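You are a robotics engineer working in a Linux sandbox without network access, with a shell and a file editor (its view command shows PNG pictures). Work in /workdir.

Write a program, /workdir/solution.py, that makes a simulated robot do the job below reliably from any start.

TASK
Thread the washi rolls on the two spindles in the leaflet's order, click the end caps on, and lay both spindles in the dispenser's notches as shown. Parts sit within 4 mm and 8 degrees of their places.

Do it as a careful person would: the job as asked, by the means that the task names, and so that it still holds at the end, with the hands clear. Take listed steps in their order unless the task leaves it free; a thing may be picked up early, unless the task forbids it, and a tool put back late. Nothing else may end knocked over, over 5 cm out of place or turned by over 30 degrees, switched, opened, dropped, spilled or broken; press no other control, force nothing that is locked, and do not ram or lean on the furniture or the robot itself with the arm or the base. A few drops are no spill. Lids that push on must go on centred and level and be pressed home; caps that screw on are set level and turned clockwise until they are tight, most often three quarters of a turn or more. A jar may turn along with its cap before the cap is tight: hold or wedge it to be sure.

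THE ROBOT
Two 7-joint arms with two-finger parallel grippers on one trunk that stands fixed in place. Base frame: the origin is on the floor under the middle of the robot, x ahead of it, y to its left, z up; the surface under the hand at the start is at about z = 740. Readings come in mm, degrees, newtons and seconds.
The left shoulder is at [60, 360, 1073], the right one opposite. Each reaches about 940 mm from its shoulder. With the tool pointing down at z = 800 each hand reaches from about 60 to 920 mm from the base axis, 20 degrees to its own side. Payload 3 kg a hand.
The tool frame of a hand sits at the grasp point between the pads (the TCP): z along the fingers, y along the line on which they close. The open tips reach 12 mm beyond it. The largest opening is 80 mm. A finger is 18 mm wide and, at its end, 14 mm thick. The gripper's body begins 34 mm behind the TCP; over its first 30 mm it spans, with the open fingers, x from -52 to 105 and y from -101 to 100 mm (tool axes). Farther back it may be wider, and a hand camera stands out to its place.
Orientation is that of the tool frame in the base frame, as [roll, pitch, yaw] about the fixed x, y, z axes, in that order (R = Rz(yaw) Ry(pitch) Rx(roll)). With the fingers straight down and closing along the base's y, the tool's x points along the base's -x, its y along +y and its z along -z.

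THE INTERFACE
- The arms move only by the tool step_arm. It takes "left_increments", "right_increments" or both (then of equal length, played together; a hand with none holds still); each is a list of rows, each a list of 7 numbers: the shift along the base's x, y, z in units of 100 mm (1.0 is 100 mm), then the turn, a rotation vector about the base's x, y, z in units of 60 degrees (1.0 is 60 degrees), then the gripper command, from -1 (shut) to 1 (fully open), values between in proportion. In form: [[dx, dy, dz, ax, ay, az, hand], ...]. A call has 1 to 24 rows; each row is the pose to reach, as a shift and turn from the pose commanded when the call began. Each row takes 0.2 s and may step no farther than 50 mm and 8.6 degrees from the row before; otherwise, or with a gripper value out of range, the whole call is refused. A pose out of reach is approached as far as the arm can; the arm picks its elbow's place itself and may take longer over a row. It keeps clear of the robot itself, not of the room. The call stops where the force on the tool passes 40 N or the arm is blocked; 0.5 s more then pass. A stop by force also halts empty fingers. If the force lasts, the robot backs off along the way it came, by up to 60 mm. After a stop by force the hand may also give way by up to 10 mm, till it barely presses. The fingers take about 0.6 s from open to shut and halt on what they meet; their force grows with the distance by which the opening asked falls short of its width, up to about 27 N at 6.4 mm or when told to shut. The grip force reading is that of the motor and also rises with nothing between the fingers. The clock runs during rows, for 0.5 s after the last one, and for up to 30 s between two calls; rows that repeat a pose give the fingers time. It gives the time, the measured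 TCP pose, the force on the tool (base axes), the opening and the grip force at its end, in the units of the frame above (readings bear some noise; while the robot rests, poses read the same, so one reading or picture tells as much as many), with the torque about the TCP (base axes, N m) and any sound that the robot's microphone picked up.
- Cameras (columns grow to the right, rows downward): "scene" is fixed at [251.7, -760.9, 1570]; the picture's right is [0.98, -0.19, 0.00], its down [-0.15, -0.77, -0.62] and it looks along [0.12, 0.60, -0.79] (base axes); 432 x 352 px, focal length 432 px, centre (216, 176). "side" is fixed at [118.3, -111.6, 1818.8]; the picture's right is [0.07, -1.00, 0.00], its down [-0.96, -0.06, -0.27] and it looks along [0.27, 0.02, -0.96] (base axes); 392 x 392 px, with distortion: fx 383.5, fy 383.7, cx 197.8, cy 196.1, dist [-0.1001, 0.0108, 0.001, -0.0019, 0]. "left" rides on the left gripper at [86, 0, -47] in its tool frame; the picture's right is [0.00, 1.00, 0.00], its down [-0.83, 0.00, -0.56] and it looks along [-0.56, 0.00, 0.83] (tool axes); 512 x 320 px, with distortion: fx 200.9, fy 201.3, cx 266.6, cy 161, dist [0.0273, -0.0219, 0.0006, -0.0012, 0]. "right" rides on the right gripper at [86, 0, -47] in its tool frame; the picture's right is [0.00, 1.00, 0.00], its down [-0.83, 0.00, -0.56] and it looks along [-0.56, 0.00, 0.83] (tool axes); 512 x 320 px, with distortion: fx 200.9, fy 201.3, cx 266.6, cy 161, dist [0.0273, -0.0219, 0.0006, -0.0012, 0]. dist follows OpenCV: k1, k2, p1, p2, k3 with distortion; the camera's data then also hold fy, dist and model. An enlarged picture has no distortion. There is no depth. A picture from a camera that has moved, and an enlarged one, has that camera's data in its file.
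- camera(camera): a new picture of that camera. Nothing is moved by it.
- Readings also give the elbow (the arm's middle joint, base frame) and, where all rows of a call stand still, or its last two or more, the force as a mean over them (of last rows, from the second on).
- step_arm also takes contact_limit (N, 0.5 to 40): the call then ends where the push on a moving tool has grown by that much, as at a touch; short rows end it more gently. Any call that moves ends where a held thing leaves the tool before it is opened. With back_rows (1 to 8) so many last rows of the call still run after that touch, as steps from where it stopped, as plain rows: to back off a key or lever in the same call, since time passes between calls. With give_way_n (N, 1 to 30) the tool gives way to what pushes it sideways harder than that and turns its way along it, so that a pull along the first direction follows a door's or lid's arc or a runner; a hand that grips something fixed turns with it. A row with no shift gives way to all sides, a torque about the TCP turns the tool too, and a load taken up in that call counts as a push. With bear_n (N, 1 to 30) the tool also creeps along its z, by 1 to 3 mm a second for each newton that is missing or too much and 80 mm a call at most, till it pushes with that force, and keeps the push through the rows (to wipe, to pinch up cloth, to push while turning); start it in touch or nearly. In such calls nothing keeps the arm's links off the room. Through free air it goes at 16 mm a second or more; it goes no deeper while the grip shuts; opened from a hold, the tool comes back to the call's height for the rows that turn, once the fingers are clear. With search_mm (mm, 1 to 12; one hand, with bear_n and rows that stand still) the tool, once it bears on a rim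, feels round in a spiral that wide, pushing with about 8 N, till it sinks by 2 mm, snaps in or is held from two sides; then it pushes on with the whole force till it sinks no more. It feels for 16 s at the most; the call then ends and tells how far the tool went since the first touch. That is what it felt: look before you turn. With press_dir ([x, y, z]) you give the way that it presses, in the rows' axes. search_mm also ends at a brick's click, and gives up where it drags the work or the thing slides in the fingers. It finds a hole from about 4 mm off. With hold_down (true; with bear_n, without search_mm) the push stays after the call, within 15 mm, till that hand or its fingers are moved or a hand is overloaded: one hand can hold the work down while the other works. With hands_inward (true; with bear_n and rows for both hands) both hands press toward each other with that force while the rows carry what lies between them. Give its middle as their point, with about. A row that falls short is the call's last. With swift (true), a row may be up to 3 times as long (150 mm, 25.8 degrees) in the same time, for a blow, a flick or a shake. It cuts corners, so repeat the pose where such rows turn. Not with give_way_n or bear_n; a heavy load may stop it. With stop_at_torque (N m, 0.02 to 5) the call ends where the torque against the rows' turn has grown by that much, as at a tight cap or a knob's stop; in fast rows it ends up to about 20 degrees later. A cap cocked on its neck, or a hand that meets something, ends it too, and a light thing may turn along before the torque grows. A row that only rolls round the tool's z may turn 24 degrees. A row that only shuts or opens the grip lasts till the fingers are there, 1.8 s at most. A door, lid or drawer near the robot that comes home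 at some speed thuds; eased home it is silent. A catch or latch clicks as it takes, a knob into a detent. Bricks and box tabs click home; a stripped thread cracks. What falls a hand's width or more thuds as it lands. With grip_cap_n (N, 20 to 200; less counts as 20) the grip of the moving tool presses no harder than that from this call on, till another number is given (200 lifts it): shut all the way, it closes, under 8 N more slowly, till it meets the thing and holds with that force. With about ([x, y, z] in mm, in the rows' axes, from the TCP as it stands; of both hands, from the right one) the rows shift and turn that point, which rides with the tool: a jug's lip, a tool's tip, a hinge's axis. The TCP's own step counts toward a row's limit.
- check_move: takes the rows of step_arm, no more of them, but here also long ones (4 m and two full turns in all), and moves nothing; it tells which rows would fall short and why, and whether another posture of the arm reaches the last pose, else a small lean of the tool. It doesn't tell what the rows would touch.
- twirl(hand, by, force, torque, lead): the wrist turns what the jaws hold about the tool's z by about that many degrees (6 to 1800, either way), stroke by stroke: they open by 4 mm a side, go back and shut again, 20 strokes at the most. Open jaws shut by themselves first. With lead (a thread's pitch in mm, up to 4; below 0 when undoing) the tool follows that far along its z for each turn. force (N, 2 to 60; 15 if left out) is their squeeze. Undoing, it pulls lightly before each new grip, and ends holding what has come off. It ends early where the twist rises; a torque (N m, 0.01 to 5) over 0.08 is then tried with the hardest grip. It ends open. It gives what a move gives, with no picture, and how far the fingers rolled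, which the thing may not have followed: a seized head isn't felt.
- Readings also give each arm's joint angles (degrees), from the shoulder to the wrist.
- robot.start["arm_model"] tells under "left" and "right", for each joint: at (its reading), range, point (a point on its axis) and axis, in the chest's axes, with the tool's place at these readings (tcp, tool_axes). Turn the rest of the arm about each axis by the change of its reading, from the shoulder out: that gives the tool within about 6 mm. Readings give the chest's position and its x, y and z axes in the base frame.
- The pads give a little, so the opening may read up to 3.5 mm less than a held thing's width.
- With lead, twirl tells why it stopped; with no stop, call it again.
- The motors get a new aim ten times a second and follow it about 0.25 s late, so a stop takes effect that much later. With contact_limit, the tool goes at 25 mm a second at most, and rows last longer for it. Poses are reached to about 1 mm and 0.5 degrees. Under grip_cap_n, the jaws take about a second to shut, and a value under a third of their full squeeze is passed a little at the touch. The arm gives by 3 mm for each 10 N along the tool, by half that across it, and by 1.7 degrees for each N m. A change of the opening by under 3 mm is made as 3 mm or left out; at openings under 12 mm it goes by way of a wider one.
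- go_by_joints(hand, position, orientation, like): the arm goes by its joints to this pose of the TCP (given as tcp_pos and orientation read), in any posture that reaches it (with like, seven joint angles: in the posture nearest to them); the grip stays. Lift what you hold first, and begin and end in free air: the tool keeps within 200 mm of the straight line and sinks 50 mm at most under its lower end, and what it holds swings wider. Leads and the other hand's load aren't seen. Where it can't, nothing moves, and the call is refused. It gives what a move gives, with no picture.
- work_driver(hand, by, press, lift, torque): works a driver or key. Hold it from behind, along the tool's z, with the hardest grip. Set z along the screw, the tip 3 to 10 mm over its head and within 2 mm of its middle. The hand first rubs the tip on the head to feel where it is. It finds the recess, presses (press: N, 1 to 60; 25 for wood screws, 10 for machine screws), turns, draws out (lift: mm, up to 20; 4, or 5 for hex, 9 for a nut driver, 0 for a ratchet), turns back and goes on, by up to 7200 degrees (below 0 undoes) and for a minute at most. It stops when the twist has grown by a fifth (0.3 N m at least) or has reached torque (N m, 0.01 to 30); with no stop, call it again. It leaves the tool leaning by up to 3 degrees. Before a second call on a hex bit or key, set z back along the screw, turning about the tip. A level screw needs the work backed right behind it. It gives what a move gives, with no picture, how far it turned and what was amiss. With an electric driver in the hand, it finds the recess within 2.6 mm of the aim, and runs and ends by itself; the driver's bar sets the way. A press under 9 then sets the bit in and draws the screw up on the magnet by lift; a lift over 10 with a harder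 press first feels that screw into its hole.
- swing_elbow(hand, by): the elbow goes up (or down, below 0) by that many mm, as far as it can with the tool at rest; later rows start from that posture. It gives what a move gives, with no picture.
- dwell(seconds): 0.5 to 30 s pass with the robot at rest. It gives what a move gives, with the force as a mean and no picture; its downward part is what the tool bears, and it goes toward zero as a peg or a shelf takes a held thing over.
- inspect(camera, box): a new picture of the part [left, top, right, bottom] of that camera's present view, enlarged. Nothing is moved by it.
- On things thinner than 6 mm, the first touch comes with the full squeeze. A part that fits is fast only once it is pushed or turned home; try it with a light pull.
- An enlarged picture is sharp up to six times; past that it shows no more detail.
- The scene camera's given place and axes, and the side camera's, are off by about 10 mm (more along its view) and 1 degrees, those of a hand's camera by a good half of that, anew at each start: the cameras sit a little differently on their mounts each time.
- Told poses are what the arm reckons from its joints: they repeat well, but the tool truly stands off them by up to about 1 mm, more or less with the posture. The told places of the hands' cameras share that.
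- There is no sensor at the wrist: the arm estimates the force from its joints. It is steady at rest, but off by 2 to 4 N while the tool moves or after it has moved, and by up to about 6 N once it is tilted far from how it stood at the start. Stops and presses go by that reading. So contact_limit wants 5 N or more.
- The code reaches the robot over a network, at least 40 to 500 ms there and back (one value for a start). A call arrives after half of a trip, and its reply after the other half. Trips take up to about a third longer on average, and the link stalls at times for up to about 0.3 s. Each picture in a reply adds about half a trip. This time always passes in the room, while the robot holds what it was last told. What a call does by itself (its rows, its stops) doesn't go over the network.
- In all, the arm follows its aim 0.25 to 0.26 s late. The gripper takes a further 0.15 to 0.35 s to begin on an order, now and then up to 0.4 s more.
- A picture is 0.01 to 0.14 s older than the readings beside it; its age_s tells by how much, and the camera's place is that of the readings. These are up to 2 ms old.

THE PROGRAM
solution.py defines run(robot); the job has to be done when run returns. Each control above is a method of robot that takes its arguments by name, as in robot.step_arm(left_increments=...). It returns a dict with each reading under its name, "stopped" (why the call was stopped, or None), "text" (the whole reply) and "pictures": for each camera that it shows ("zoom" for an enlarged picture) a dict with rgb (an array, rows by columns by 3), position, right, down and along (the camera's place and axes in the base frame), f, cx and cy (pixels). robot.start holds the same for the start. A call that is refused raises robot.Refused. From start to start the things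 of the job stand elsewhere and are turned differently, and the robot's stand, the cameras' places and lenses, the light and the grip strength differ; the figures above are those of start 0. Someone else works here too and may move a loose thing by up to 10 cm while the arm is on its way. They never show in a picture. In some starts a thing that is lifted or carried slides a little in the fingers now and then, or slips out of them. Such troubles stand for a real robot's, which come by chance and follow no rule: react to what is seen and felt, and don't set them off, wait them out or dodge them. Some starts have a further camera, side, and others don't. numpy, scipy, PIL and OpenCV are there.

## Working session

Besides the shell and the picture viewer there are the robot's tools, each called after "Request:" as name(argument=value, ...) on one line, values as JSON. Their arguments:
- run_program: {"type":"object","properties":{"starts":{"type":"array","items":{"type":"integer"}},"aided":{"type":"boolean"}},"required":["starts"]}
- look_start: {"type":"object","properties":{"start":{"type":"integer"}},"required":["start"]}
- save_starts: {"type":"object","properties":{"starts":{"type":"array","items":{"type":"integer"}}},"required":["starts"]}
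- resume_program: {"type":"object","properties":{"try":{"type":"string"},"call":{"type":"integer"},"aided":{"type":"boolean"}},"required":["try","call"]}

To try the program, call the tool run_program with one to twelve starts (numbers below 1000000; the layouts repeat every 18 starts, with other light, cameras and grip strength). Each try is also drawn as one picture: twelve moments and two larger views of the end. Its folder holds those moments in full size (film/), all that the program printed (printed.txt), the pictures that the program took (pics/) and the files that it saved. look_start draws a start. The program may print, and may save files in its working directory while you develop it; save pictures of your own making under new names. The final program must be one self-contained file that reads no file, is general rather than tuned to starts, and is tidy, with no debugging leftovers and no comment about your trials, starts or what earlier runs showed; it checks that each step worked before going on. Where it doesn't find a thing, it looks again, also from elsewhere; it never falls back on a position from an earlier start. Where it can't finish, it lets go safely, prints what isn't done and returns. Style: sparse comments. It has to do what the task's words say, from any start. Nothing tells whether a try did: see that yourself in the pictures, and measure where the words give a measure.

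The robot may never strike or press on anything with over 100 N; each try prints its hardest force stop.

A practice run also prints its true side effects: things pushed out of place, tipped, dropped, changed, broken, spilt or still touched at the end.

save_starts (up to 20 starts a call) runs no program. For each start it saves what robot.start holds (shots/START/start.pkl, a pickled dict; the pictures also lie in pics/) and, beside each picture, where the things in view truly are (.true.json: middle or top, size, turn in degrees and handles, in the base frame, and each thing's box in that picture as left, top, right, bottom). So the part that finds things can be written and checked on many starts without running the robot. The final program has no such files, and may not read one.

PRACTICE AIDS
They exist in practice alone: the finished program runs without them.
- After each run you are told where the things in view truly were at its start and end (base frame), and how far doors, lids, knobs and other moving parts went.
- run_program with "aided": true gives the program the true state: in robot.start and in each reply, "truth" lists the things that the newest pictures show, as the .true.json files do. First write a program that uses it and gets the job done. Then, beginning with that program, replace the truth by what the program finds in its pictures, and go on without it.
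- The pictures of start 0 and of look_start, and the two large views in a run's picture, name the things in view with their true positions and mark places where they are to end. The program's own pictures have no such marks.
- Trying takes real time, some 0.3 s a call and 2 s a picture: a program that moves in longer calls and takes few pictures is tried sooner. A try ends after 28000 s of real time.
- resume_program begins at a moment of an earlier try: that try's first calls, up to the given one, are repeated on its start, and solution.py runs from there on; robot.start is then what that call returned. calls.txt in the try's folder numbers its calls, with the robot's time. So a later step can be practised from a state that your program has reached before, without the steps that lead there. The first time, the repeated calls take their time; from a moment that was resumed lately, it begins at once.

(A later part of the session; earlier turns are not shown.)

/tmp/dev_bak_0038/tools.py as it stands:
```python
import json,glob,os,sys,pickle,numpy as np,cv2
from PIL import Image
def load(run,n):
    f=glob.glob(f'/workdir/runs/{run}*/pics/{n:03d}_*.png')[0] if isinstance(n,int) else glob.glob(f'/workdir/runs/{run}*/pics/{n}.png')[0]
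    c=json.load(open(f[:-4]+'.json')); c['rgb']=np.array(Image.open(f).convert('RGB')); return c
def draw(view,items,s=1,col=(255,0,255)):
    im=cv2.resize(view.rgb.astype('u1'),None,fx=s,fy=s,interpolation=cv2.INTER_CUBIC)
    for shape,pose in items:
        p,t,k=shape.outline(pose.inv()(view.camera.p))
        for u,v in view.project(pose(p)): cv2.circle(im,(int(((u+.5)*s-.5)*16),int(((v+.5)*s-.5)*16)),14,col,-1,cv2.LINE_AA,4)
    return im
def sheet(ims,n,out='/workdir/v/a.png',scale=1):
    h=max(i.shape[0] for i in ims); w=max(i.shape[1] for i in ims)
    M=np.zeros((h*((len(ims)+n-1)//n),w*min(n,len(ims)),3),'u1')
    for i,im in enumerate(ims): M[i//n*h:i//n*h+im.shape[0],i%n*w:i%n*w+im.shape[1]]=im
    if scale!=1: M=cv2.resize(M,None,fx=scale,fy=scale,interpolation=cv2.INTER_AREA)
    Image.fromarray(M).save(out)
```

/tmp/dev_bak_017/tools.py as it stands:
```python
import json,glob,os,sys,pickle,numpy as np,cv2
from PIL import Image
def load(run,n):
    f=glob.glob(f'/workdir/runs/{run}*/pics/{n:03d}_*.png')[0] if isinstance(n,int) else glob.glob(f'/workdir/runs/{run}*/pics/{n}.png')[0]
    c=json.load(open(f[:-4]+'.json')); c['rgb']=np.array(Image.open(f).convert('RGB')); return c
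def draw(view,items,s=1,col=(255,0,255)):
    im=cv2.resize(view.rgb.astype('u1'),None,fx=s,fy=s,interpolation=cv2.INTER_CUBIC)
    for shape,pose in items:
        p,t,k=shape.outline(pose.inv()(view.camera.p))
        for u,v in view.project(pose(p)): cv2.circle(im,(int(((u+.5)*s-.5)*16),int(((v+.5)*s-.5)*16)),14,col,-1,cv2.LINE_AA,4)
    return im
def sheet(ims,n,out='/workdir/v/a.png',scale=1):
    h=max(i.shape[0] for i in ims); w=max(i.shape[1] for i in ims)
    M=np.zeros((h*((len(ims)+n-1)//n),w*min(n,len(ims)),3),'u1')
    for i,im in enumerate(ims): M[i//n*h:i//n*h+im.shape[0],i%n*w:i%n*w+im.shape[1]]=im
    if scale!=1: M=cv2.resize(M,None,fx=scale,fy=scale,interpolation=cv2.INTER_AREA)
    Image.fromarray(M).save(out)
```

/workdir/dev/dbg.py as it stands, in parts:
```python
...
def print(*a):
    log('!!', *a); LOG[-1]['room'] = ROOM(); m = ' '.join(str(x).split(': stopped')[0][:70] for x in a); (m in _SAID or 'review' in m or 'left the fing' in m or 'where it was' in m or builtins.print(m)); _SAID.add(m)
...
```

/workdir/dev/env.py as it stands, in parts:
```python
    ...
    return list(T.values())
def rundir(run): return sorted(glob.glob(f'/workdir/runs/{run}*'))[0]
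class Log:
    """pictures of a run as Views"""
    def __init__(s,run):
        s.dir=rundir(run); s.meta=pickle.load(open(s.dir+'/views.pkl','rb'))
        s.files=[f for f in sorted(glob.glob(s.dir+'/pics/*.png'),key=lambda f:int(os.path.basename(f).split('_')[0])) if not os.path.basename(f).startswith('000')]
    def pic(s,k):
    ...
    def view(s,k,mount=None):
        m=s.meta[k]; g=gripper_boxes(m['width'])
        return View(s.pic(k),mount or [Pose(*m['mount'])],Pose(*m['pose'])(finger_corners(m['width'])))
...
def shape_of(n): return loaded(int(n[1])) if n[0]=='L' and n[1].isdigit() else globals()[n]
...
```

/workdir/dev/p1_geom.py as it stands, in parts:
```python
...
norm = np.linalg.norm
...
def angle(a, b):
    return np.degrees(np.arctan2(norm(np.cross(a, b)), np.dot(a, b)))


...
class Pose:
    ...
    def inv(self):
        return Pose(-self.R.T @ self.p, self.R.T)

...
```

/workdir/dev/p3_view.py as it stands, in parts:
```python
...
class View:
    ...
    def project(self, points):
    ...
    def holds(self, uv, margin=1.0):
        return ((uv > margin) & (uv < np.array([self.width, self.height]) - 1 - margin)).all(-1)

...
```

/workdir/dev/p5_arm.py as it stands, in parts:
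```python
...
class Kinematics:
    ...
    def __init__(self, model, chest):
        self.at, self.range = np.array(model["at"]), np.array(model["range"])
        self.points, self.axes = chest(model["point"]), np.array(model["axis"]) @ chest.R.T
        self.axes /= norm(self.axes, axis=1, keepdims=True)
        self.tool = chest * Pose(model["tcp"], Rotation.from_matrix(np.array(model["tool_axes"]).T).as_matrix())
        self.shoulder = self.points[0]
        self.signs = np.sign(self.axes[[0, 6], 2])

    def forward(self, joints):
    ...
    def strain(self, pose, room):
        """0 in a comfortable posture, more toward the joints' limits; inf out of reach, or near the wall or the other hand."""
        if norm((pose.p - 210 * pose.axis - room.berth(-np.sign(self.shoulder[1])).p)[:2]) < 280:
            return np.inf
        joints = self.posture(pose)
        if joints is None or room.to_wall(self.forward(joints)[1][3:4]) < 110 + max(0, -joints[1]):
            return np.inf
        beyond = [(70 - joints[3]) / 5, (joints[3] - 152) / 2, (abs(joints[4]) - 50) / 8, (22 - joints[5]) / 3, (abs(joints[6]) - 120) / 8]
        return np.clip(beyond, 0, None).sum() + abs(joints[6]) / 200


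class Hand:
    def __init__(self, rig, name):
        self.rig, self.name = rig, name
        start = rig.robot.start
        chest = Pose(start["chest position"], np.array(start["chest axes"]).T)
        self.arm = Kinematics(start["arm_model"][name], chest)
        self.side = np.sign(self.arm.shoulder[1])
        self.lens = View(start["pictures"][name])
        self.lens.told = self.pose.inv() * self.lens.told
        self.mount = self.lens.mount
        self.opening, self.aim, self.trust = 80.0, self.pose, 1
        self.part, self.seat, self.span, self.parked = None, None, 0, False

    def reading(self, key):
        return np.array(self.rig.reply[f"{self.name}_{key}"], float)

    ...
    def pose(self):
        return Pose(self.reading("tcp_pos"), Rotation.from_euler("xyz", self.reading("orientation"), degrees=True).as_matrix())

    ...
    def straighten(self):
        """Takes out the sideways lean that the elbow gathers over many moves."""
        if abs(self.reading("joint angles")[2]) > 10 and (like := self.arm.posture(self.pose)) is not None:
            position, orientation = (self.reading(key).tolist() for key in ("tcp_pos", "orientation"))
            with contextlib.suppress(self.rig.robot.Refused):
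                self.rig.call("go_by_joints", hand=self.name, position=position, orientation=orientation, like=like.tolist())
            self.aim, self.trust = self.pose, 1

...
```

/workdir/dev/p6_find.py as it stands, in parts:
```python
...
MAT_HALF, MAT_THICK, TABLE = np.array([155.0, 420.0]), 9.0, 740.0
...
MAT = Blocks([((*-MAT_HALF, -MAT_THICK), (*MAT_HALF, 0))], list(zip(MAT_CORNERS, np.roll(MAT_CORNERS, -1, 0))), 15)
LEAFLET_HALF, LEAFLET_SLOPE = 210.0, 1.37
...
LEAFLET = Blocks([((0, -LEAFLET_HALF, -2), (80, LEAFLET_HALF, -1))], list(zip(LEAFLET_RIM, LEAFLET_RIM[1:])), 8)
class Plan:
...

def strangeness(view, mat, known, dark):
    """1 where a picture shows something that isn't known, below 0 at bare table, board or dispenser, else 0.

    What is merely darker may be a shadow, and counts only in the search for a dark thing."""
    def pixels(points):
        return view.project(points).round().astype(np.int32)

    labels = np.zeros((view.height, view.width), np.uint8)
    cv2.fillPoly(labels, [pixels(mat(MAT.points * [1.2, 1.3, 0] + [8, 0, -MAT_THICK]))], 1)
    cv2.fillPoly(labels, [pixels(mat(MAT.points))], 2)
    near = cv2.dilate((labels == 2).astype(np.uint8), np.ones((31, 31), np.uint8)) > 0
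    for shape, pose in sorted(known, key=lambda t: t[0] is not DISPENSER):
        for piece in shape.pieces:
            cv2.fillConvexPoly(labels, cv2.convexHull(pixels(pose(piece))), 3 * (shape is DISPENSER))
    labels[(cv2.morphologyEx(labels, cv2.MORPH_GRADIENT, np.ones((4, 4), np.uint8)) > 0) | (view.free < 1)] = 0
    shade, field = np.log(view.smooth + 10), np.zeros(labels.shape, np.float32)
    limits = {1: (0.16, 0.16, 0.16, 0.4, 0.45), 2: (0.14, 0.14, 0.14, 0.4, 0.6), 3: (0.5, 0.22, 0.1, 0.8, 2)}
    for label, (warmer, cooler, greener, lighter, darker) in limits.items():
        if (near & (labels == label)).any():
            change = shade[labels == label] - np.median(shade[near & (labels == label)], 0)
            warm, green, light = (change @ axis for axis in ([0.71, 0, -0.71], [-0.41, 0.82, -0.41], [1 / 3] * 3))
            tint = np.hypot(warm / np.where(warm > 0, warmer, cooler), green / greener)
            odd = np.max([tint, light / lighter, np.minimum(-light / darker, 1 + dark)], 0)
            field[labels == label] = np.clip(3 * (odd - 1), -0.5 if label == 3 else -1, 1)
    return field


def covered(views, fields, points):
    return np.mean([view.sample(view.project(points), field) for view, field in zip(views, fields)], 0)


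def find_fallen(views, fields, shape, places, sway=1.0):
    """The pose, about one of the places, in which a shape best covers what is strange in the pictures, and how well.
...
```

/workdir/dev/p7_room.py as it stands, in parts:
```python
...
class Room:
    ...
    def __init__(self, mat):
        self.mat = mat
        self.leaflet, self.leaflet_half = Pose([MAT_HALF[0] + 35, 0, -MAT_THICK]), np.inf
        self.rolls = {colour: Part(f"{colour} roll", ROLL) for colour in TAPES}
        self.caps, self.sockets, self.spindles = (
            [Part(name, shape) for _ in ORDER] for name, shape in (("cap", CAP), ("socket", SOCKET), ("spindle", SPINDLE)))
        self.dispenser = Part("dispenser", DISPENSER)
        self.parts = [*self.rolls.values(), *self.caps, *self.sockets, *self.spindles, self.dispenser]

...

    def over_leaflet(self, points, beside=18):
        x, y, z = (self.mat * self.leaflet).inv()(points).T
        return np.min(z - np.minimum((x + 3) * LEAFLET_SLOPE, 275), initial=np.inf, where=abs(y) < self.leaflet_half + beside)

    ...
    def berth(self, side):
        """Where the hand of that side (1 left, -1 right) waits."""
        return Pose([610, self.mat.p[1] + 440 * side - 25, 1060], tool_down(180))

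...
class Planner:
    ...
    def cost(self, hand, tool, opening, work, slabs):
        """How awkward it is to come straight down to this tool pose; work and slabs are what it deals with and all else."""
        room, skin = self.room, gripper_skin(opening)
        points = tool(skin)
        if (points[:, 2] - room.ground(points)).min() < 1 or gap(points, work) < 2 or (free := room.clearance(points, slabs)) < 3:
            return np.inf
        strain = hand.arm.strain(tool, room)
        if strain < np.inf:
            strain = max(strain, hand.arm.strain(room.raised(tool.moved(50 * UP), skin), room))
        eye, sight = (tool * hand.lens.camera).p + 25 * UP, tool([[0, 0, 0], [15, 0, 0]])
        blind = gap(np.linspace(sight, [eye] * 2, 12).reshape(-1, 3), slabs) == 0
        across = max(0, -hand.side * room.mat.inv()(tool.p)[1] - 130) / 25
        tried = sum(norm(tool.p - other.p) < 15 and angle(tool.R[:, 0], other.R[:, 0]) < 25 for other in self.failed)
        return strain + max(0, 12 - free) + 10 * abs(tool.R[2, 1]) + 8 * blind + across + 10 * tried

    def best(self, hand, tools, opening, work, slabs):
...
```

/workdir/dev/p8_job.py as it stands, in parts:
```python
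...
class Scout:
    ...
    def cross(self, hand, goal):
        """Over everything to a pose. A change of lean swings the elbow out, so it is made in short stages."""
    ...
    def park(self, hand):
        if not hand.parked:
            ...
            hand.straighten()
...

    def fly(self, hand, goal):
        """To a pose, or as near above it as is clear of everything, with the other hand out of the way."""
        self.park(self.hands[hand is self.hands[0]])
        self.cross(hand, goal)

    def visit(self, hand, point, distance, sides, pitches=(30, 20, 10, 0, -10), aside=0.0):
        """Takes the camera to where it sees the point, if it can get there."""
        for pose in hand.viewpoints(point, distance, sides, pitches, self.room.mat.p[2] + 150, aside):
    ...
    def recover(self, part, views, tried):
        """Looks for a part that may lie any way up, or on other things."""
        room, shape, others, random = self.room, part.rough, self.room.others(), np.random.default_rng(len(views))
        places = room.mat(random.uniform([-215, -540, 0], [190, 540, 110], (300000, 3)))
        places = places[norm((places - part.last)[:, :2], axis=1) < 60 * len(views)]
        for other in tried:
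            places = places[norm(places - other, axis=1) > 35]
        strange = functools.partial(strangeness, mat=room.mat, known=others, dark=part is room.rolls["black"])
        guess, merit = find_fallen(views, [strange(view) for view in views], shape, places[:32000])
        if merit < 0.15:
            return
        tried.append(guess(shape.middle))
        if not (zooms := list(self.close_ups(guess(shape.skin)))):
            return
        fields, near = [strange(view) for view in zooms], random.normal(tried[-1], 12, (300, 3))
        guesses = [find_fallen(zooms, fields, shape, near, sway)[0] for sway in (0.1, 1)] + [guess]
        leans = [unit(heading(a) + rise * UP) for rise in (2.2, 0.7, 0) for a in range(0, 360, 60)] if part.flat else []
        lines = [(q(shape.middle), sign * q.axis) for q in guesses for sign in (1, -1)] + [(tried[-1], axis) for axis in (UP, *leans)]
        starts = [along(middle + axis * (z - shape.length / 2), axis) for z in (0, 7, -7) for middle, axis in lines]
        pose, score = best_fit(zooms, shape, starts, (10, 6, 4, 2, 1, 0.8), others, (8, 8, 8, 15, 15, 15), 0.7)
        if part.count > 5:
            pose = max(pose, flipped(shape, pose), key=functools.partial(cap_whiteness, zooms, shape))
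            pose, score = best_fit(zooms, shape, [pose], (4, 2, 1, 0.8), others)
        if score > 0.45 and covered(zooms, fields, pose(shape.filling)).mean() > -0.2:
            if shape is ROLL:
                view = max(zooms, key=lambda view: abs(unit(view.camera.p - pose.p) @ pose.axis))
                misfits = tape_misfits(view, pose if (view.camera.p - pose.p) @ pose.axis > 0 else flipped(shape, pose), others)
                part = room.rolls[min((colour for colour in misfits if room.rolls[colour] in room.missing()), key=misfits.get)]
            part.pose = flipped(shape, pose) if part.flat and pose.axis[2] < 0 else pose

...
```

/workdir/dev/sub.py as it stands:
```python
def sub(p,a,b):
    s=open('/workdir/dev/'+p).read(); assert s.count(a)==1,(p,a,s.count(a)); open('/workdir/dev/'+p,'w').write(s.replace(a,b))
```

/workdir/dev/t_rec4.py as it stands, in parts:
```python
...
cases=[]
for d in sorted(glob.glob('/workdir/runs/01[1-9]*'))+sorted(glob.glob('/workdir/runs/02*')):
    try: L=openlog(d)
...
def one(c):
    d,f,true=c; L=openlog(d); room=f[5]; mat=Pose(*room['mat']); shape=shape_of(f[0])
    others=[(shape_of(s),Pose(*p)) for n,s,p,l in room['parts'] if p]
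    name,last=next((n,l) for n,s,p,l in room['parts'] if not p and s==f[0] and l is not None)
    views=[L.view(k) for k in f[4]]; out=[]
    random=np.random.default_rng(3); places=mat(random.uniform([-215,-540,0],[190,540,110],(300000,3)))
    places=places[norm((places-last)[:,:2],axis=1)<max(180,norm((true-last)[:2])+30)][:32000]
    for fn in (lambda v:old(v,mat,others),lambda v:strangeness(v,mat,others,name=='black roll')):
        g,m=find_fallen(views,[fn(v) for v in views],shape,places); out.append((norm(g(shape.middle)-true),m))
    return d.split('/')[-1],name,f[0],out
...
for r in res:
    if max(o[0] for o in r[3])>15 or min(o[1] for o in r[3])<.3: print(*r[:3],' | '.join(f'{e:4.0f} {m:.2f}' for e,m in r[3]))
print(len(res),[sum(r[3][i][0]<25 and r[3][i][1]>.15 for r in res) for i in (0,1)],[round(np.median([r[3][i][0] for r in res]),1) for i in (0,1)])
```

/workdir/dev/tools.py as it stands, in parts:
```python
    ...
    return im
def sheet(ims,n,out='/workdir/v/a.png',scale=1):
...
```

```bash
cd /workdir/dev; cp -r /workdir/dev /tmp/dev_bak_020; cat p3_view.py; cat p2_shapes.py | sed -n 1,107p
```

```text
# ---------------------------------------------------------------- pictures

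class View:
    """A picture with its camera; mount corrects the told place of the camera."""

    def __init__(self, picture, mount=None, blockers=()):
        self.rgb = np.asarray(picture["rgb"], np.float32)
        self.smooth = cv2.GaussianBlur(self.rgb, (0, 0), 0.7)
        axes = np.array([picture["right"], picture["down"], picture["along"]], float).T
        self.told = Pose(picture["position"], Rotation.from_matrix(axes).as_matrix())
        self.mount = mount or [Pose()]
        self.f = np.array([picture["f"], picture.get("fy", picture["f"])], float)
        self.centre = np.array([picture["cx"], picture["cy"]], float) - PIXEL
        self.dist = np.array(picture.get("dist", np.zeros(5)), float)
        self.blockers = list(blockers)
        self.height, self.width = self.rgb.shape[:2]

    @property
    def camera(self):
        return self.told * self.mount[0]

    def free(self):
        """1 where the picture isn't covered by the hand."""
        mask = np.ones((self.height, self.width), np.float32)
        for corners in self.blockers:
            cv2.fillConvexPoly(mask, cv2.convexHull(self.project(corners).round().astype(np.int32)), 0)
        mask[[0, -1]] = mask[:, [0, -1]] = 0
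        return mask

    def project(self, points):
        q = self.camera.inv()(points)
        xy = np.clip(q[..., :2] / np.maximum(q[..., 2:], 1.0), -1.9, 1.9)
        if self.dist.any():
            k1, k2, p1, p2, _ = self.dist
            x, y = xy[..., 0], xy[..., 1]
            r2 = np.minimum(x * x + y * y, 2.9)
            k = 1 + k1 * r2 + k2 * r2 * r2
            xy = np.stack([x * k + 2 * p1 * x * y + p2 * (r2 + 2 * x * x),
                           y * k + 2 * p2 * x * y + p1 * (r2 + 2 * y * y)], -1)
        return xy * self.f + self.centre

    def scale(self, point):
        """Pixels per millimetre at a point."""
        return self.f[0] / max(1.0, self.camera.inv()(point)[2])

    def holds(self, uv, margin=1.0):
        return ((uv > margin) & (uv < np.array([self.width, self.height]) - 1 - margin)).all(-1)

    def sample(self, uv, image=None):
        image = self.smooth if image is None else image
        grid = np.asarray(uv, np.float32).reshape(-1, uv.shape[-2], 2)
        out = cv2.remap(image, grid, None, cv2.INTER_LINEAR, borderMode=cv2.BORDER_REPLICATE)
        return out.reshape(uv.shape[:-1] + image.shape[2:])

    def hidden(self, points, others=()):
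        if not len(points):
            return np.zeros(0, bool)
        eye, hit = self.camera.p, self.sample(self.project(points), self.free) < 0.99
        for shape, pose in others:
            back = pose.inv()
            hit |= shape.hides(back(points), back(eye))
        return hit


def find_edges(view, shape, pose, reach, others=()):
    """For each visible edge point of the shape, the picture's edge within reach (mm) across it."""
    points, tangents, kinds = shape.outline(pose.inv()(view.camera.p))
    world = pose(points)
    uv = view.project(world)
    run = view.project(pose(points + 0.1 * tangents)) - uv
    keep = view.holds(uv, 3) & (norm(run, axis=1) > 0.02 * view.scale(pose.p))
    keep[keep] = ~view.hidden(world[keep], others)
    points, kinds, uv, run = points[keep], kinds[keep], uv[keep], run[keep]
    if len(points) < 8:
        return None
    run /= norm(run, axis=1, keepdims=True)
    normal = np.c_[run[:, 1], -run[:, 0]]
    outward = view.project(pose(points * [1.01, 1.01, 1])) - uv
    normal *= np.where((outward * normal).sum(1) < 0, -1, 1)[:, None]
    span = max(2.5, reach * view.scale(pose(shape.middle)))
    step = max(0.7, span / 14)
    offsets = np.arange(-int(span / step) - 2, int(span / step) + 3) * step
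    line = uv[:, None] + offsets[:, None] * normal[:, None]
    image = view.smooth if step < 1.6 else cv2.GaussianBlur(view.rgb, (0, 0), step * 0.55)
    profile = sum(view.sample(line + s * run[:, None], image) for s in (-1.5, 0, 1.5)) / 3
    change = profile[:, 2:] - profile[:, :-2]
    strength = norm(change, axis=2)
    white = profile.min(2)
    signed = np.maximum(0, kinds[:, None] * (white[:, 2:] - white[:, :-2])) * 1.7
    strength = np.where(kinds[:, None] == 0, strength, signed)
    offsets = offsets[2:-2]
    left, mid, right = strength[:, :-2], strength[:, 1:-1], strength[:, 2:]
    merit = ((mid >= left) & (mid > right)) * mid / (mid + 40) * np.exp(-0.5 * (offsets / (0.7 * span)) ** 2)
    rows, best = np.arange(len(points)), merit.argmax(1)
    a, b, c = left[rows, best], mid[rows, best], right[rows, best]
    found = offsets[best] + step * np.clip(0.5 * (a - c) / np.minimum(a - 2 * b + c, -1e-3), -1, 1)
    weight = np.clip((b - 5) / 15, 0, 1) * (merit.max(1) > 0)
    return dict(points=points, normal=normal, target=uv + found[:, None] * normal, weight=weight,
                offset=found, kinds=kinds, span=span)


def misfit(view, pose, edges):
    return ((view.project(pose(edges["points"])) - edges["target"]) * edges["normal"]).sum(1)


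def fit(views, shape, pose, sigma, reaches=(6, 3, 1.5, 0.8), others=()):
    """Moves a shape onto the pictures' edges. sigma: how far it may go (x, y, z in mm, turns in degrees).

    Gives the pose and the share of its edges that the pictures bear out."""
    shift = Pose(shape.middle)
    start, state, prior = pose * shift, np.zeros(6), 1 / np.asarray(sigma, float)

    def at(x):
        return start.nudged(x) * shift.inv()

    for reach in reaches:
        found = [(v, e) for v in views if (e := find_edges(v, shape, at(state), reach, others))]
        if not found:
            return pose, 0.0
        weight = np.concatenate([e["weight"] for _, e in found])
        span = np.concatenate([np.full(len(e["weight"]), e["span"]) for _, e in found])

        def errors(x):
            return np.concatenate([misfit(v, at(x), e) for v, e in found])

        error = errors(state)
        slope = np.stack([(errors(state + d) - error) / 0.01 for d in np.eye(6) * 0.01], 1)
        step = np.zeros(6)
        for width in (0.6, 0.35, 0.2, 0.15):
            soft = np.maximum(0.6, width * span)
            w = weight / (1 + ((error + slope @ step) / soft) ** 2) ** 2 / (3 * soft) ** 2
            step = np.linalg.solve(slope.T @ (w[:, None] * slope) + np.diag(prior ** 2),
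                                   -slope.T @ (w * error) - prior ** 2 * state)
        state = state + step
    return at(state), support(views, shape, at(state), others)


def support(views, shape, pose, others=()):
    votes = []
    for view in views:
        edges = find_edges(view, shape, pose, 1.0, others)
        if edges:
            slack = max(0.9, 0.3 * view.scale(pose(shape.middle)))
            votes.append(edges["weight"] * np.exp(-0.5 * (edges["offset"] / slack) ** 2))
    return float(np.concatenate(votes).sum() / max(sum(map(len, votes)) + 5, 40)) if votes else 0.0


def best_fit(views, shape, poses, reaches, others=(), sigma=None, enough=1.0):
    """The best of the fits from several poses. Unless sigma is given, what stands level is kept nearly so."""
    best = (None, 0.0)
    for pose in poses:
        free = sigma or ((6, 6, 1, 1.2, 1.2, 5) if angle(pose.axis, UP) < 4 else (6, 6, 3, 7, 7, 7))
        best = max(best, fit(views, shape, pose, free, reaches, others), key=lambda t: t[1])
        if best[1] > enough:
            break
    return best


def in_sight(view, shape, pose, others):
    """The share of a thing's outline that the picture would show."""
    points = pose(shape.outline(pose.inv()(view.camera.p))[0])
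    return np.mean(view.holds(view.project(points), 8) & ~view.hidden(points, others))


def absent(view, shape, pose, others):
    """Whether the picture clearly shows that the thing isn't there."""
    if view.scale(pose.p) < 0.6 or in_sight(view, shape, pose, others) < 0.8:
        return False
    return fit([view], shape, pose, (2, 2, 1, 2, 2, 2), (3, 1.5), others)[1] < 0.3


# ---------------------------------------------------------------- shapes

MARCH = np.concatenate([[0.8, 1.6, 2.6, 4], np.arange(6, 220, 3.0)])


class Shape:
    def outline(self, eye):
        """Points, tangents and kinds of the edges that are seen from eye, in the shape's frame."""
        points, tangents, kinds = self.edges(eye)
        seen = ~self.hides(points, eye)
        return points[seen], tangents[seen], kinds[seen]

    def hides(self, points, eye):
        rays = eye - points
        rays /= norm(rays, axis=1, keepdims=True)
        first = (((self.middle - points) * rays).sum(1) - self.size).clip(0)
        hit = (norm(np.cross(self.middle - points, rays), axis=1) < self.size) & (first < norm(eye - points, axis=1))
        if hit.any():
            steps = first[hit, None] + MARCH[MARCH < 2 * self.size]
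            hit[hit] = self.inside(points[hit, None] + steps[..., None] * rays[hit, None]).any(1)
        return hit


class Round(Shape):
    """A turned part: tubes (inner radius, outer radius, from, to) and rims (radius, height, kind)."""

    def __init__(self, tubes, rims):
        self.tubes, self.rims = tubes, rims
        self.radius = max(t[1] for t in tubes)
        self.length = max(t[3] for t in tubes)
        self.middle = UP * self.length / 2
        self.size = np.hypot(self.radius, self.length / 2)
        self.pieces = np.array([np.vstack([circle(r, h, 12) for h in ends]) for _, r, *ends in tubes])
        self.skin = np.vstack(self.pieces)
        spread = np.random.default_rng(0).uniform([-self.radius, -self.radius, 0], [self.radius, self.radius, self.length], (2000, 3))
        self.filling = spread[self.inside(spread)][:80]

    def inside(self, points):
        r, h = np.hypot(points[..., 0], points[..., 1]), points[..., 2]
        hit = np.zeros(r.shape, bool)
        for r0, r1, h0, h1 in self.tubes:
            hit |= (r > r0 + 0.15 * np.sign(r0) - 0.01) & (r < r1 - 0.15) & (h > h0 + 0.05) & (h < h1 - 0.05)
        return hit

    def edges(self, eye):
        points, tangents, kinds = [], [], []
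        for r, h, kind in self.rims:
            points.append(circle(r, h, int(12 + 1.6 * r)))
            tangents.append(np.cross(UP, points[-1]) / r)
            kinds.append(np.full(len(points[-1]), kind))
        for _, r, h0, h1 in self.tubes:
            if np.hypot(*eye[:2]) > r + 1 and h1 - h0 > 9:
                h = np.arange(h0 + 2, h1 - 1.5, 2.5)
                for side in (-1, 1):
                    a = np.arctan2(eye[1], eye[0]) + side * np.arccos(r / np.hypot(*eye[:2]))
                    points.append(np.c_[r * np.cos(a) + 0 * h, r * np.sin(a) + 0 * h, h])
                    tangents.append(np.tile(UP, (len(h), 1)))
                    kinds.append(np.zeros(len(h), int))
        return np.vstack(points), np.vstack(tangents), np.concatenate(kinds)

    def slabs(self, pose):
        lean, rise, way = norm(pose.axis[:2]), abs(pose.axis[2]), heading(azimuth(pose.axis))
        return [[*pose(UP * (h0 + h1) / 2), *way[:2], lean * (h1 - h0) / 2, r * (1 - rise), r * rise, rise * (h1 - h0) / 2 + r * lean]
                for _, r, h0, h1 in self.tubes]


class Blocks(Shape):
    """A part made of boxes (low corner, high corner), with straight edges (from, to)."""

    def __init__(self, boxes, lines=(), spacing=4.0):
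        self.boxes = np.array(boxes, float)
        low, high = self.boxes[:, 0].min(0), self.boxes[:, 1].max(0)
        self.middle, self.size = (low + high) / 2, norm(high - low) / 2
        self.pieces = np.array([list(itertools.product(*box.T)) for box in self.boxes])
        self.skin = np.array(list(itertools.product(*zip(low, high))))
        self.points, self.tangents = np.zeros((0, 3)), np.zeros((0, 3))
        for a, b in np.array(lines, float):
            n = max(1, round(norm(b - a) / spacing))
            self.points = np.vstack([self.points, a + np.outer((np.arange(n) + 0.5) / n, b - a)])
            self.tangents = np.vstack([self.tangents, np.tile(unit(b - a), (n, 1))])

    def inside(self, points):
        hit = np.zeros(points.shape[:-1], bool)
        for low, high in self.boxes:
            hit |= ((points > low + 0.1) & (points < high - 0.1)).all(-1)
        return hit

    def edges(self, eye):
        return self.points, self.tangents, np.zeros(len(self.points), int)

    def slabs(self, pose):
        return [[*pose((low + high) / 2), *unit(pose.R[:2, 0]), *(high - low)[:2] / 2, 0, (high - low)[2] / 2]
                for low, high in self.boxes]


def gap(points, slabs):
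    """The least distance from points to upright rounded slabs, each of which reaches down to the table."""
    if not len(slabs):
        return np.inf
    x, y, z, cos, sin, half_u, half_v, radius, half_z = np.array(slabs).T
    points = points[points[:, 2] < max((z + half_z).max(), points[:, 2].min()) + 20]
    dx, dy = points[:, :1] - x, points[:, 1:2] - y
    u, v = abs(dx * cos + dy * sin) - half_u, abs(dy * cos - dx * sin) - half_v
    side = np.hypot(u.clip(0), v.clip(0)) - radius
    return float(np.hypot(side.clip(0), (points[:, 2:] - z - half_z).clip(0)).min())
```

```bash
cd /workdir/dev; cat p1_geom.py p4_parts.py; cat torture.py modes.py
```

```text
"""Threads the washi rolls on their spindles, caps them and lays them in the dispenser."""
import collections
import contextlib
import functools
import itertools

import cv2
import numpy as np
from scipy.optimize import least_squares
from scipy.spatial.transform import Rotation

UP = np.array([0.0, 0.0, 1.0])
PIXEL = 0.5
norm = np.linalg.norm


# ---------------------------------------------------------------- geometry

def unit(v):
    return np.asarray(v, float) / norm(v)


def turn(axis, degrees):
    return Rotation.from_rotvec(np.radians(degrees) * np.asarray(axis, float)).as_matrix()


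def rot_z(degrees):
    return turn(UP, degrees)


def azimuth(v):
    return np.degrees(np.arctan2(v[1], v[0]))


def heading(degrees):
    return rot_z(degrees)[:, 0]


def wrap(degrees):
    return (degrees + 180) % 360 - 180


def angle(a, b):
    return np.degrees(np.arctan2(norm(np.cross(a, b)), np.dot(a, b)))


def circle(radius, height, count):
    a = np.linspace(0, 2 * np.pi, count, endpoint=False)
    return np.c_[radius * np.cos(a), radius * np.sin(a), np.full(count, height)]


def swing(a, b):
    """The shortest turn that takes direction a to direction b."""
    axis = np.cross(a, b)
    if norm(axis) < 1e-9:
        axis = np.cross(a, [0.6, 0.8, 0.01])
    return turn(unit(axis), angle(a, b))


class Pose:
    def __init__(self, p=(0, 0, 0), R=None):
        self.p = np.array(p, float)
        self.R = np.eye(3) if R is None else np.array(R, float)

    def __mul__(self, other):
        return Pose(self.p + self.R @ other.p, self.R @ other.R)

    def __call__(self, points):
        return np.asarray(points, float) @ self.R.T + self.p

    def inv(self):
        return Pose(-self.R.T @ self.p, self.R.T)

    def moved(self, shift):
        return Pose(self.p + shift, self.R)

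    def nudged(self, step):
        return Pose(self.p + step[:3], Rotation.from_rotvec(step[3:], degrees=True).as_matrix() @ self.R)

    def offset(self, other):
        """The shift and turn (degrees) that nudge this pose to the other."""
        return np.r_[other.p - self.p, Rotation.from_matrix(other.R @ self.R.T).as_rotvec(degrees=True)]

    @property
    def axis(self):
        return self.R[:, 2]

    @property
    def upright(self):
        return abs(self.axis[2]) > 0.7


def along(p, axis):
    return Pose(p, swing(UP, unit(axis)))


# ---------------------------------------------------------------- the kit

ORDER = (("red", "orange", "yellow", "green", "teal"), ("blue", "purple", "pink", "brown", "black"))
TAPES = dict(red=(.8, .26, .25), orange=(.97, .61, .25), yellow=(.99, .89, .32), green=(.41, .69, .37), teal=(.17, .61, .65),
             blue=(.25, .44, .86), purple=(.55, .39, .82), pink=(.98, .72, .87), brown=(.55, .36, .25), black=(.22, .23, .26))
ROLL = Round([(15, 22, 0, 15)], [(14.95, 15, 1), (16.5, 15, -1), (22, 15, 0), (22, 0, 0), (14.95, 0, 1), (16.5, 0, -1)])
CAP = Round([(5.3, 20, 0, 10)], [(5.3, 10, 0), (20, 10, 0), (20, 0, 0), (5.3, 0, 0)])
SOCKET = Round([(5.5, 19, 0, 11.7)], [(5.5, 11.7, 0), (18.95, 11.7, 0), (18.95, 0, 0)])
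SPINDLE = Round([(0, 5, 0, 12), (0, 20, 12, 17), (0, 14, 17, 91), (0, 11, 91, 94), (0, 5, 94, 115.8), (0, 3.8, 115.8, 117)],
                [(20, 12, 0), (20, 17, 0), (14, 17, 0), (14, 91, 0), (11, 94, 0), (5, 94, 0), (5, 115.8, 0), (3.8, 117, 0)])
FLANGE_TOP, SHOULDER, BALANCE = 17.0, 94.0, 58.0
DISPENSER_HALF, FLOOR, WALL_TOPS = np.array([57.7, 75.0]), 13.6, (57.4, 81.7)
ROWS, NOTCHES = ("front", "back"), ((0, -37.0, 45.5), (0, 43.0, 69.8))


def dispenser_shape():
    (x, y), wall, rail, step = DISPENSER_HALF, 10.0, 32.3, 3.0
    boxes, side = [((-x, -y, 0), (x, y, FLOOR)), ((-x, -y, 0), (x, 7.3 - y, rail))], [(-y, 1.5)]
    for (_, c, h), top, y0, y1 in zip(NOTCHES, WALL_TOPS, (-y, step), (step, y)):
        side += [(y0, top), (c - 9.6, top), (c - 5.6, top - 6), (c - 5.6, h - 5), (c + 5.6, h - 5),
                 (c + 5.6, top - 6), (c + 9.6, top), (y1, top)]
        for a, b, z in ((y0, y1, h - 5), (y0, c - 5.6, top - 6), (c + 5.6, y1, top - 6), (y0, c - 9.6, top), (c + 9.6, y1, top)):
            boxes += [((-x, a, 0), (wall - x, b, z)), ((x - wall, a, 0), (x, b, z))]
    side.append((y, 1.5))
    lines = [((-x, *p), (x, *p)) for p in (side[0], side[-1])]
    lines += [((wall - x, *p), (x - wall, *p)) for p in ((y, FLOOR), (-y, rail), (7.3 - y, rail))]
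    for s in (-1, 1):
        outer, inner = s * x, s * (x - wall)
        lines += [((e, *p), (e, *q)) for e in (outer, inner) for p, q in zip(side, side[1:])]
        lines += [((outer, *p), (inner, *p)) for p in side[1:-1]]
        lines += [((outer, *side[0]), (outer, *side[-1])), ((inner, 7.3 - y, FLOOR), (inner, y, FLOOR))]
    return Blocks(boxes, lines)


DISPENSER = dispenser_shape()


def gripper_boxes(width):
    w = width / 2
    boxes = [((-20, -102, -112), (20, 102, -35)), ((-53, -16, -86), (-29, 16, -44)), ((72, -15, -84), (112, 15, -46)),
             ((20, -7, -100), (75, 7, -66)), ((-45, -45, -260), (45, 45, -108))]
    for s in (-1, 1):
        for x, y0, y1, z0, z1 in ((9.5, 0, 15.5, -6.5, 12), (10.5, 8, 21, -15, -6.5), (11.5, 10, 27, -35, -15)):
            boxes.append(((-x, min(s * (w + y0), s * (w + y1)), z0), (x, max(s * (w + y0), s * (w + y1)), z1)))
    return boxes


def finger_corners(width):
    """Corners of convex pieces that cover the fingers in the hand's pictures."""
    pieces = (((11, 0, 17, 13.5), (11, 0, 17, -8)), ((11, 7, 18, -6), (13, 16, 34, -33)))
    return [[(a * x, s * (width / 2 + y), z) for x, *ys, z in piece for y in ys for a in (-1, 1)] for piece in pieces for s in (-1, 1)]


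@functools.cache
def gripper_skin(width):
    """Points all over the hand and the wrist, in the tool frame."""
    skin = []
    for low, high in np.array(gripper_boxes(width) + [((-95, -95, -280), (95, 95, -170))]):
        counts = np.ceil((high - low) / (6 - high[2] / 14)).astype(int) + 1
        grid = np.stack(np.meshgrid(*map(np.linspace, low, high, counts)), -1).reshape(-1, 3)
        skin.append(grid[((grid == low) | (grid == high)).any(1)])
    return np.vstack(skin)


@functools.cache
def loaded(count, rough=False):
    """A spindle with so many rolls on it; the sixth piece is the cap. Rolls have play, so their rims give only a rough pose."""
    top = FLANGE_TOP + ROLL.length * min(count, 5)
    tubes = SPINDLE.tubes + [(14, 22, FLANGE_TOP, top)]
    rims = SPINDLE.rims[:2] + [(r, top, kind) for r, _, kind in ROLL.rims[:3]] if rough and count < 6 else SPINDLE.rims
    if count > 5:
        tubes, rims = tubes + [(5, 20, SHOULDER, SHOULDER + 10)], rims + [(20, SHOULDER, 0), (20, SHOULDER + 10, 0)]
    return Round(tubes, rims) if count else SPINDLE

_rng, _dropped = np.random.default_rng(), {}
_mode = _rng.choice(MODES)
_call2 = Rig.call
def _torture(self, control, **a):
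    hand = next((h for h in self.hands if h.part and f'{h.name}_increments' in a), None)
    if hand and 'contact_limit' not in a:
        key = f'{hand.name}_increments'; rows = a[key]; part = hand.part
        tag = (id(part), part.count)
        chance = (.3 if _mode == 'flat' else .04) if part.flat else .3 * (_mode == ('loaded' if part.count else 'bare'))
        transit = abs(rows[-1][0]) + abs(rows[-1][1]) > .3
        if len(rows) > 3 and _dropped.get(tag, 0) < 1 and _rng.random() < chance * (1.4 if transit else .5):
            _dropped[tag] = _dropped.get(tag, 0) + 1
            k = _rng.integers(0, len(rows) - 2)
            if part.count: k = max(k, _rng.integers(0, len(rows) - 2))
            rows = rows[:k] + [r[:6] + [(hand.span + 16) / 40 - 1] for r in rows[k:k + 5]]
            log('!! DROP', part.name, part.count)
            _call2(self, control, **{key: rows})
            r = _call2(self, control, **{key: [[0] * 6 + [rows[-1][6]]] * 3})
            return dict(r, stopped='the held thing left the tool')
    return _call2(self, control, **a)
Rig.call = _torture
MODES = ['loaded']
```

```bash
cd /workdir/dev; PYTHONPATH=. python3 - <<'E'
from sub import sub
sub('p5_arm.py','''        """0 in a comfortable posture, more toward the joints' limits; inf out of reach, or near the wall or the other hand."""
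        if norm((pose.p - 210 * pose.axis - room.berth(-np.sign(self.shoulder[1])).p)[:2]) < 280:
            return np.inf
''','''        """0 in a comfortable posture, more toward the joints' limits; inf out of reach, or near the wall or the other arm."""
        wrist = pose.p - 210 * pose.axis
        to_hand, to_shoulder = (norm((wrist - p)[:2]) for p in (room.berth(-self.side).p, self.shoulder * [1, -1, 1]))
        if to_hand < 280 or to_shoulder < 205:
            return np.inf
''')
sub('p5_arm.py','''        beyond = [(70 - joints[3]) / 5, (joints[3] - 152) / 2, (abs(joints[4]) - 50) / 8, (22 - joints[5]) / 3, (abs(joints[6]) - 120) / 8]
''','''        beyond = [(70 - joints[3]) / 5, (joints[3] - 152) / 2, (abs(joints[4]) - 50) / 8, (22 - joints[5]) / 3,
                  (abs(joints[6]) - 120) / 8, (260 - to_shoulder) / 10]
''')
sub('p5_arm.py','''        self.signs = np.sign(self.axes[[0, 6], 2])
''','''        self.side, self.signs = np.sign(self.shoulder[1]), np.sign(self.axes[[0, 6], 2])
''')
sub('p5_arm.py','self.side = np.sign(self.arm.shoulder[1])','self.side = self.arm.side')
sub('p7_room.py','''        tried = sum(norm(tool.p - other.p) < 15 and angle(tool.R[:, 0], other.R[:, 0]) < 25 for other in self.failed)
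        return strain + max(0, 12 - free) + 10 * abs(tool.R[2, 1]) + 8 * blind + across + 10 * tried
''','''        tried = sum(10 * (angle(tool.R[:, 0], other.R[:, 0]) < 25) + 2 * (angle(tool.axis, other.axis) < 7)
                    for other in self.failed if norm(tool.p - other.p) < 15)
        return strain + max(0, 12 - free) + 10 * abs(tool.R[2, 1]) + 8 * blind + across + tried
''')
sub('p8_job.py','''        self.park(self.hands[hand is self.hands[0]])
        self.cross(hand, goal)
''','''        self.park(self.hands[hand is self.hands[0]])
        if hand.part is None and hand.elbow_lean > 22:
            self.park(hand)
        self.cross(hand, goal)
''')
sub('p5_arm.py','''    @property
    def load(self):''','''    @property
    def elbow_lean(self):
        """How far the elbow is turned out, away from the other arm."""
        return -self.side * self.reading("joint angles")[2]

    @property
    def load(self):''')
sub('p5_arm.py','if abs(self.reading("joint angles")[2]) > 10 and','if abs(self.elbow_lean) > 10 and')
sub('p7_room.py','Pose([MAT_HALF[0] + 35, 0, -MAT_THICK]), np.inf','Pose([MAT_HALF[0] + 35, 0, -MAT_THICK]), self.WALL')
sub('p7_room.py','''    def over_leaflet(self''','''    def leaflet_rim(self):
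        return (self.mat * self.leaflet)(LEAFLET.points * [1, self.leaflet_half / LEAFLET_HALF, 1])

    def over_leaflet(self''')
sub('p6_find.py','def strangeness(view, mat, known, dark):','def strangeness(view, mat, leaflet, known, dark):')
sub('p6_find.py','''    cv2.fillPoly(labels, [pixels(mat(MAT.points * [1.2, 1.3, 0] + [8, 0, -MAT_THICK]))], 1)
    cv2.fillPoly(labels, [pixels(mat(MAT.points))], 2)
''','''    for label, rim in ((1, mat(MAT.points * [1.4, 1.36, 0] + [39, 0, -MAT_THICK])), (0, leaflet), (2, mat(MAT.points))):
        cv2.fillPoly(labels, [pixels(rim)], label)
''')
sub('p8_job.py','random.uniform([-215, -540, 0], [190, 540, 110], (300000, 3))','random.uniform([-215, -570, 0], [250, 570, 110], (350000, 3))')
sub('p8_job.py','strangeness, mat=room.mat, known=others,','strangeness, mat=room.mat, leaflet=room.leaflet_rim(), known=others,')
E
cat > t_rec5.py <<'E'
from env import *
import time, multiprocessing as mp
def openlog(d):
    L=Log.__new__(Log); L.dir=d; L.meta=pickle.load(open(d+'/views.pkl','rb'))
    L.files=[f for f in sorted(glob.glob(d+'/pics/*.png'),key=lambda f:int(os.path.basename(f).split('_')[0])) if not os.path.basename(f).startswith('000')]
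    return L
cases=[]
for d in sorted(glob.glob('/workdir/runs/01[1-9]*'))+sorted(glob.glob('/workdir/runs/02*')):
    try: L=openlog(d)
    except Exception: continue
    first=None
    for k,m in enumerate(L.meta):
        if first and m['tag']=='recover':
            fits=[x for x in m['fits'] if x[0]==first[0]]
            if fits and (b:=max(fits,key=lambda x:x[3]))[3]>0.56:
                cases.append((d,first,Pose(b[1],b[2])(shape_of(first[0]).middle))); first=None
        for f in m.get('fallen',[])[:1]:
            if len(f[4])==3: first=f
def first_of(d,after,n=3): 
    return next(f for k,m in enumerate(openlog(d).meta) if k>after for f in m.get('fallen',[]) if len(f[4])>=n and f[0]=='L6')
R='/workdir/runs/'
cases+=[(R+'020_start1811',first_of(R+'020_start1811',235,n),np.array([480,517,761.])) for n in (6,8,12)]
cases+=[(R+'020_start1813',first_of(R+'020_start1813',200,n),np.array([657,-229,761.])) for n in (3,5,8)]
src=open('/tmp/dev_bak_020/p6_find.py').read(); new=strangeness
exec(src[src.index('def strangeness'):src.index('def covered')]); old=strangeness
def one(c):
    d,f,true=c; L=openlog(d); room=f[5]; mat=Pose(*room['mat']); shape=shape_of(f[0])
    r=Room(mat)
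    if 'leaf' in room: r.leaflet=Pose(*room['leaf'][:2]); r.leaflet_half=min(590,room['leaf'][2])
    others=[(shape_of(s),Pose(*p)) for n,s,p,l in room['parts'] if p]
    name,last=next((n,l) for n,s,p,l in room['parts'] if not p and s==f[0] and l is not None)
    views=[L.view(k) for k in f[4]]; out=[]
    for fn,hi,n in ((lambda v:old(v,mat,others,name=='black roll'),[190,540,110],300000),(lambda v:new(v,mat,r.leaflet_rim(),others,name=='black roll'),[250,570,110],350000)):
        random=np.random.default_rng(3); places=mat(random.uniform([-215,-hi[1],0],hi,(n,3)))
        places=places[norm((places-last)[:,:2],axis=1)<max(60*len(views),norm((true-last)[:2])+30)][:32000]
        g,m=find_fallen(views,[fn(v) for v in views],shape,places); out.append((norm(g(shape.middle)-true),m))
    return d.split('/')[-1],name,f[0],out
with mp.Pool(4) as pool: res=pool.map(one,cases)
for r in res:
    if max(o[0] for o in r[3])>15 or min(o[1] for o in r[3])<.3: print(*r[:3],' | '.join(f'{e:4.0f} {m:.2f}' for e,m in r[3]))
print(len(res),[sum(r[3][i][0]<25 and r[3][i][1]>.15 for r in res) for i in (0,1)],[round(np.median([r[3][i][0] for r in res]),1) for i in (0,1)])
E
time python3 t_rec5.py
```

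```text
011_start5 spindle SPINDLE   17 0.55 |   16 0.57
013_start1 spindle L6   20 0.91 |   21 0.91
013_start16 spindle L6   31 0.88 |   30 0.88
013_start7 spindle L6   34 0.88 |   34 0.88
013_start7 spindle L6   32 0.85 |   32 0.85
014_start6 spindle SPINDLE    2 0.75 |   25 0.69
015_start5044 spindle L6   34 0.77 |   32 0.77
016_start5054 spindle L6   23 0.85 |   23 0.85
017_start6063 spindle SPINDLE   31 0.75 |    3 0.81
019_start1801 spindle L6   28 0.88 |   28 0.88
019_start1801 spindle L6   25 0.85 |   25 0.85
019_start1801 spindle L6   25 0.86 |   24 0.86
019_start1801 spindle L6   35 0.85 |   35 0.85
019_start1806 spindle SPINDLE   21 0.55 |   51 0.54
019_start1807 spindle L6   23 0.93 |   23 0.93
019_start1807 spindle L6   25 0.80 |   25 0.80
019_start1809 spindle L6   29 0.91 |   27 0.91
019_start1809 spindle L6   32 0.88 |   32 0.88
020_start1802 spindle L6   44 0.79 |   45 0.79
020_start1805 spindle L6   22 0.90 |   21 0.90
020_start1805 spindle L6   32 0.81 |   32 0.81
020_start1808 spindle L6   26 0.86 |   27 0.84
020_start1808 spindle L6   21 0.93 |   21 0.92
020_start1810 spindle L6   27 0.87 |   26 0.87
020_start1810 spindle L6   30 0.81 |   30 0.81
020_start1811 spindle L6   57 0.20 |   50 0.24
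020_start1814 spindle L6   32 0.83 |   33 0.83
020_start1814 spindle L6   26 0.88 |   26 0.88
020_start1815 spindle L6   29 0.91 |   30 0.91
020_start1811 spindle L6   51 0.14 |   48 0.20
020_start1811 spindle L6   48 0.19 |   46 0.26
020_start1811 spindle L6   50 0.16 |   47 0.22
020_start1813 spindle L6   54 0.40 |   33 0.80
020_start1813 spindle L6   52 0.37 |   38 0.80
020_start1813 spindle L6   55 0.34 |   36 0.75
53 [np.int64(27), np.int64(28)] [np.float64(24.8), np.float64(24.6)]
real	0m49.784s
user	1m8.084s
sys	0m24.384s
```

```bash
cd /workdir/dev; cat > t_tmp.py <<'E'
from env import *
L=Log('020_start1811')
f=next(f for k,m in enumerate(L.meta) if k>235 for f in m.get('fallen',[]) if len(f[4])>=8 and f[0]=='L6')
room=f[5]; mat=Pose(*room['mat']); r=Room(mat); r.leaflet=Pose(*room['leaf'][:2]); r.leaflet_half=min(590,room['leaf'][2])
print(mat.p, mat.inv()([480,517,761]))
others=[(shape_of(s),Pose(*p)) for n,s,p,l in room['parts'] if p]
ims=[]
for k in f[4]:
    v=L.view(k); uv=v.project(np.array([480,517,761.]))
    if v.holds(uv):
        F=strangeness(v,mat,r.leaflet_rim(),others,False)
        ims+= [v.rgb.astype(np.uint8), np.repeat(((F+1)*127).astype(np.uint8)[...,None],3,2)]
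sheet(ims[:6],2)
E
python3 t_tmp.py
```

```text
[499.21 -16.7  749.29] [-28.91 533.26  11.71]
```

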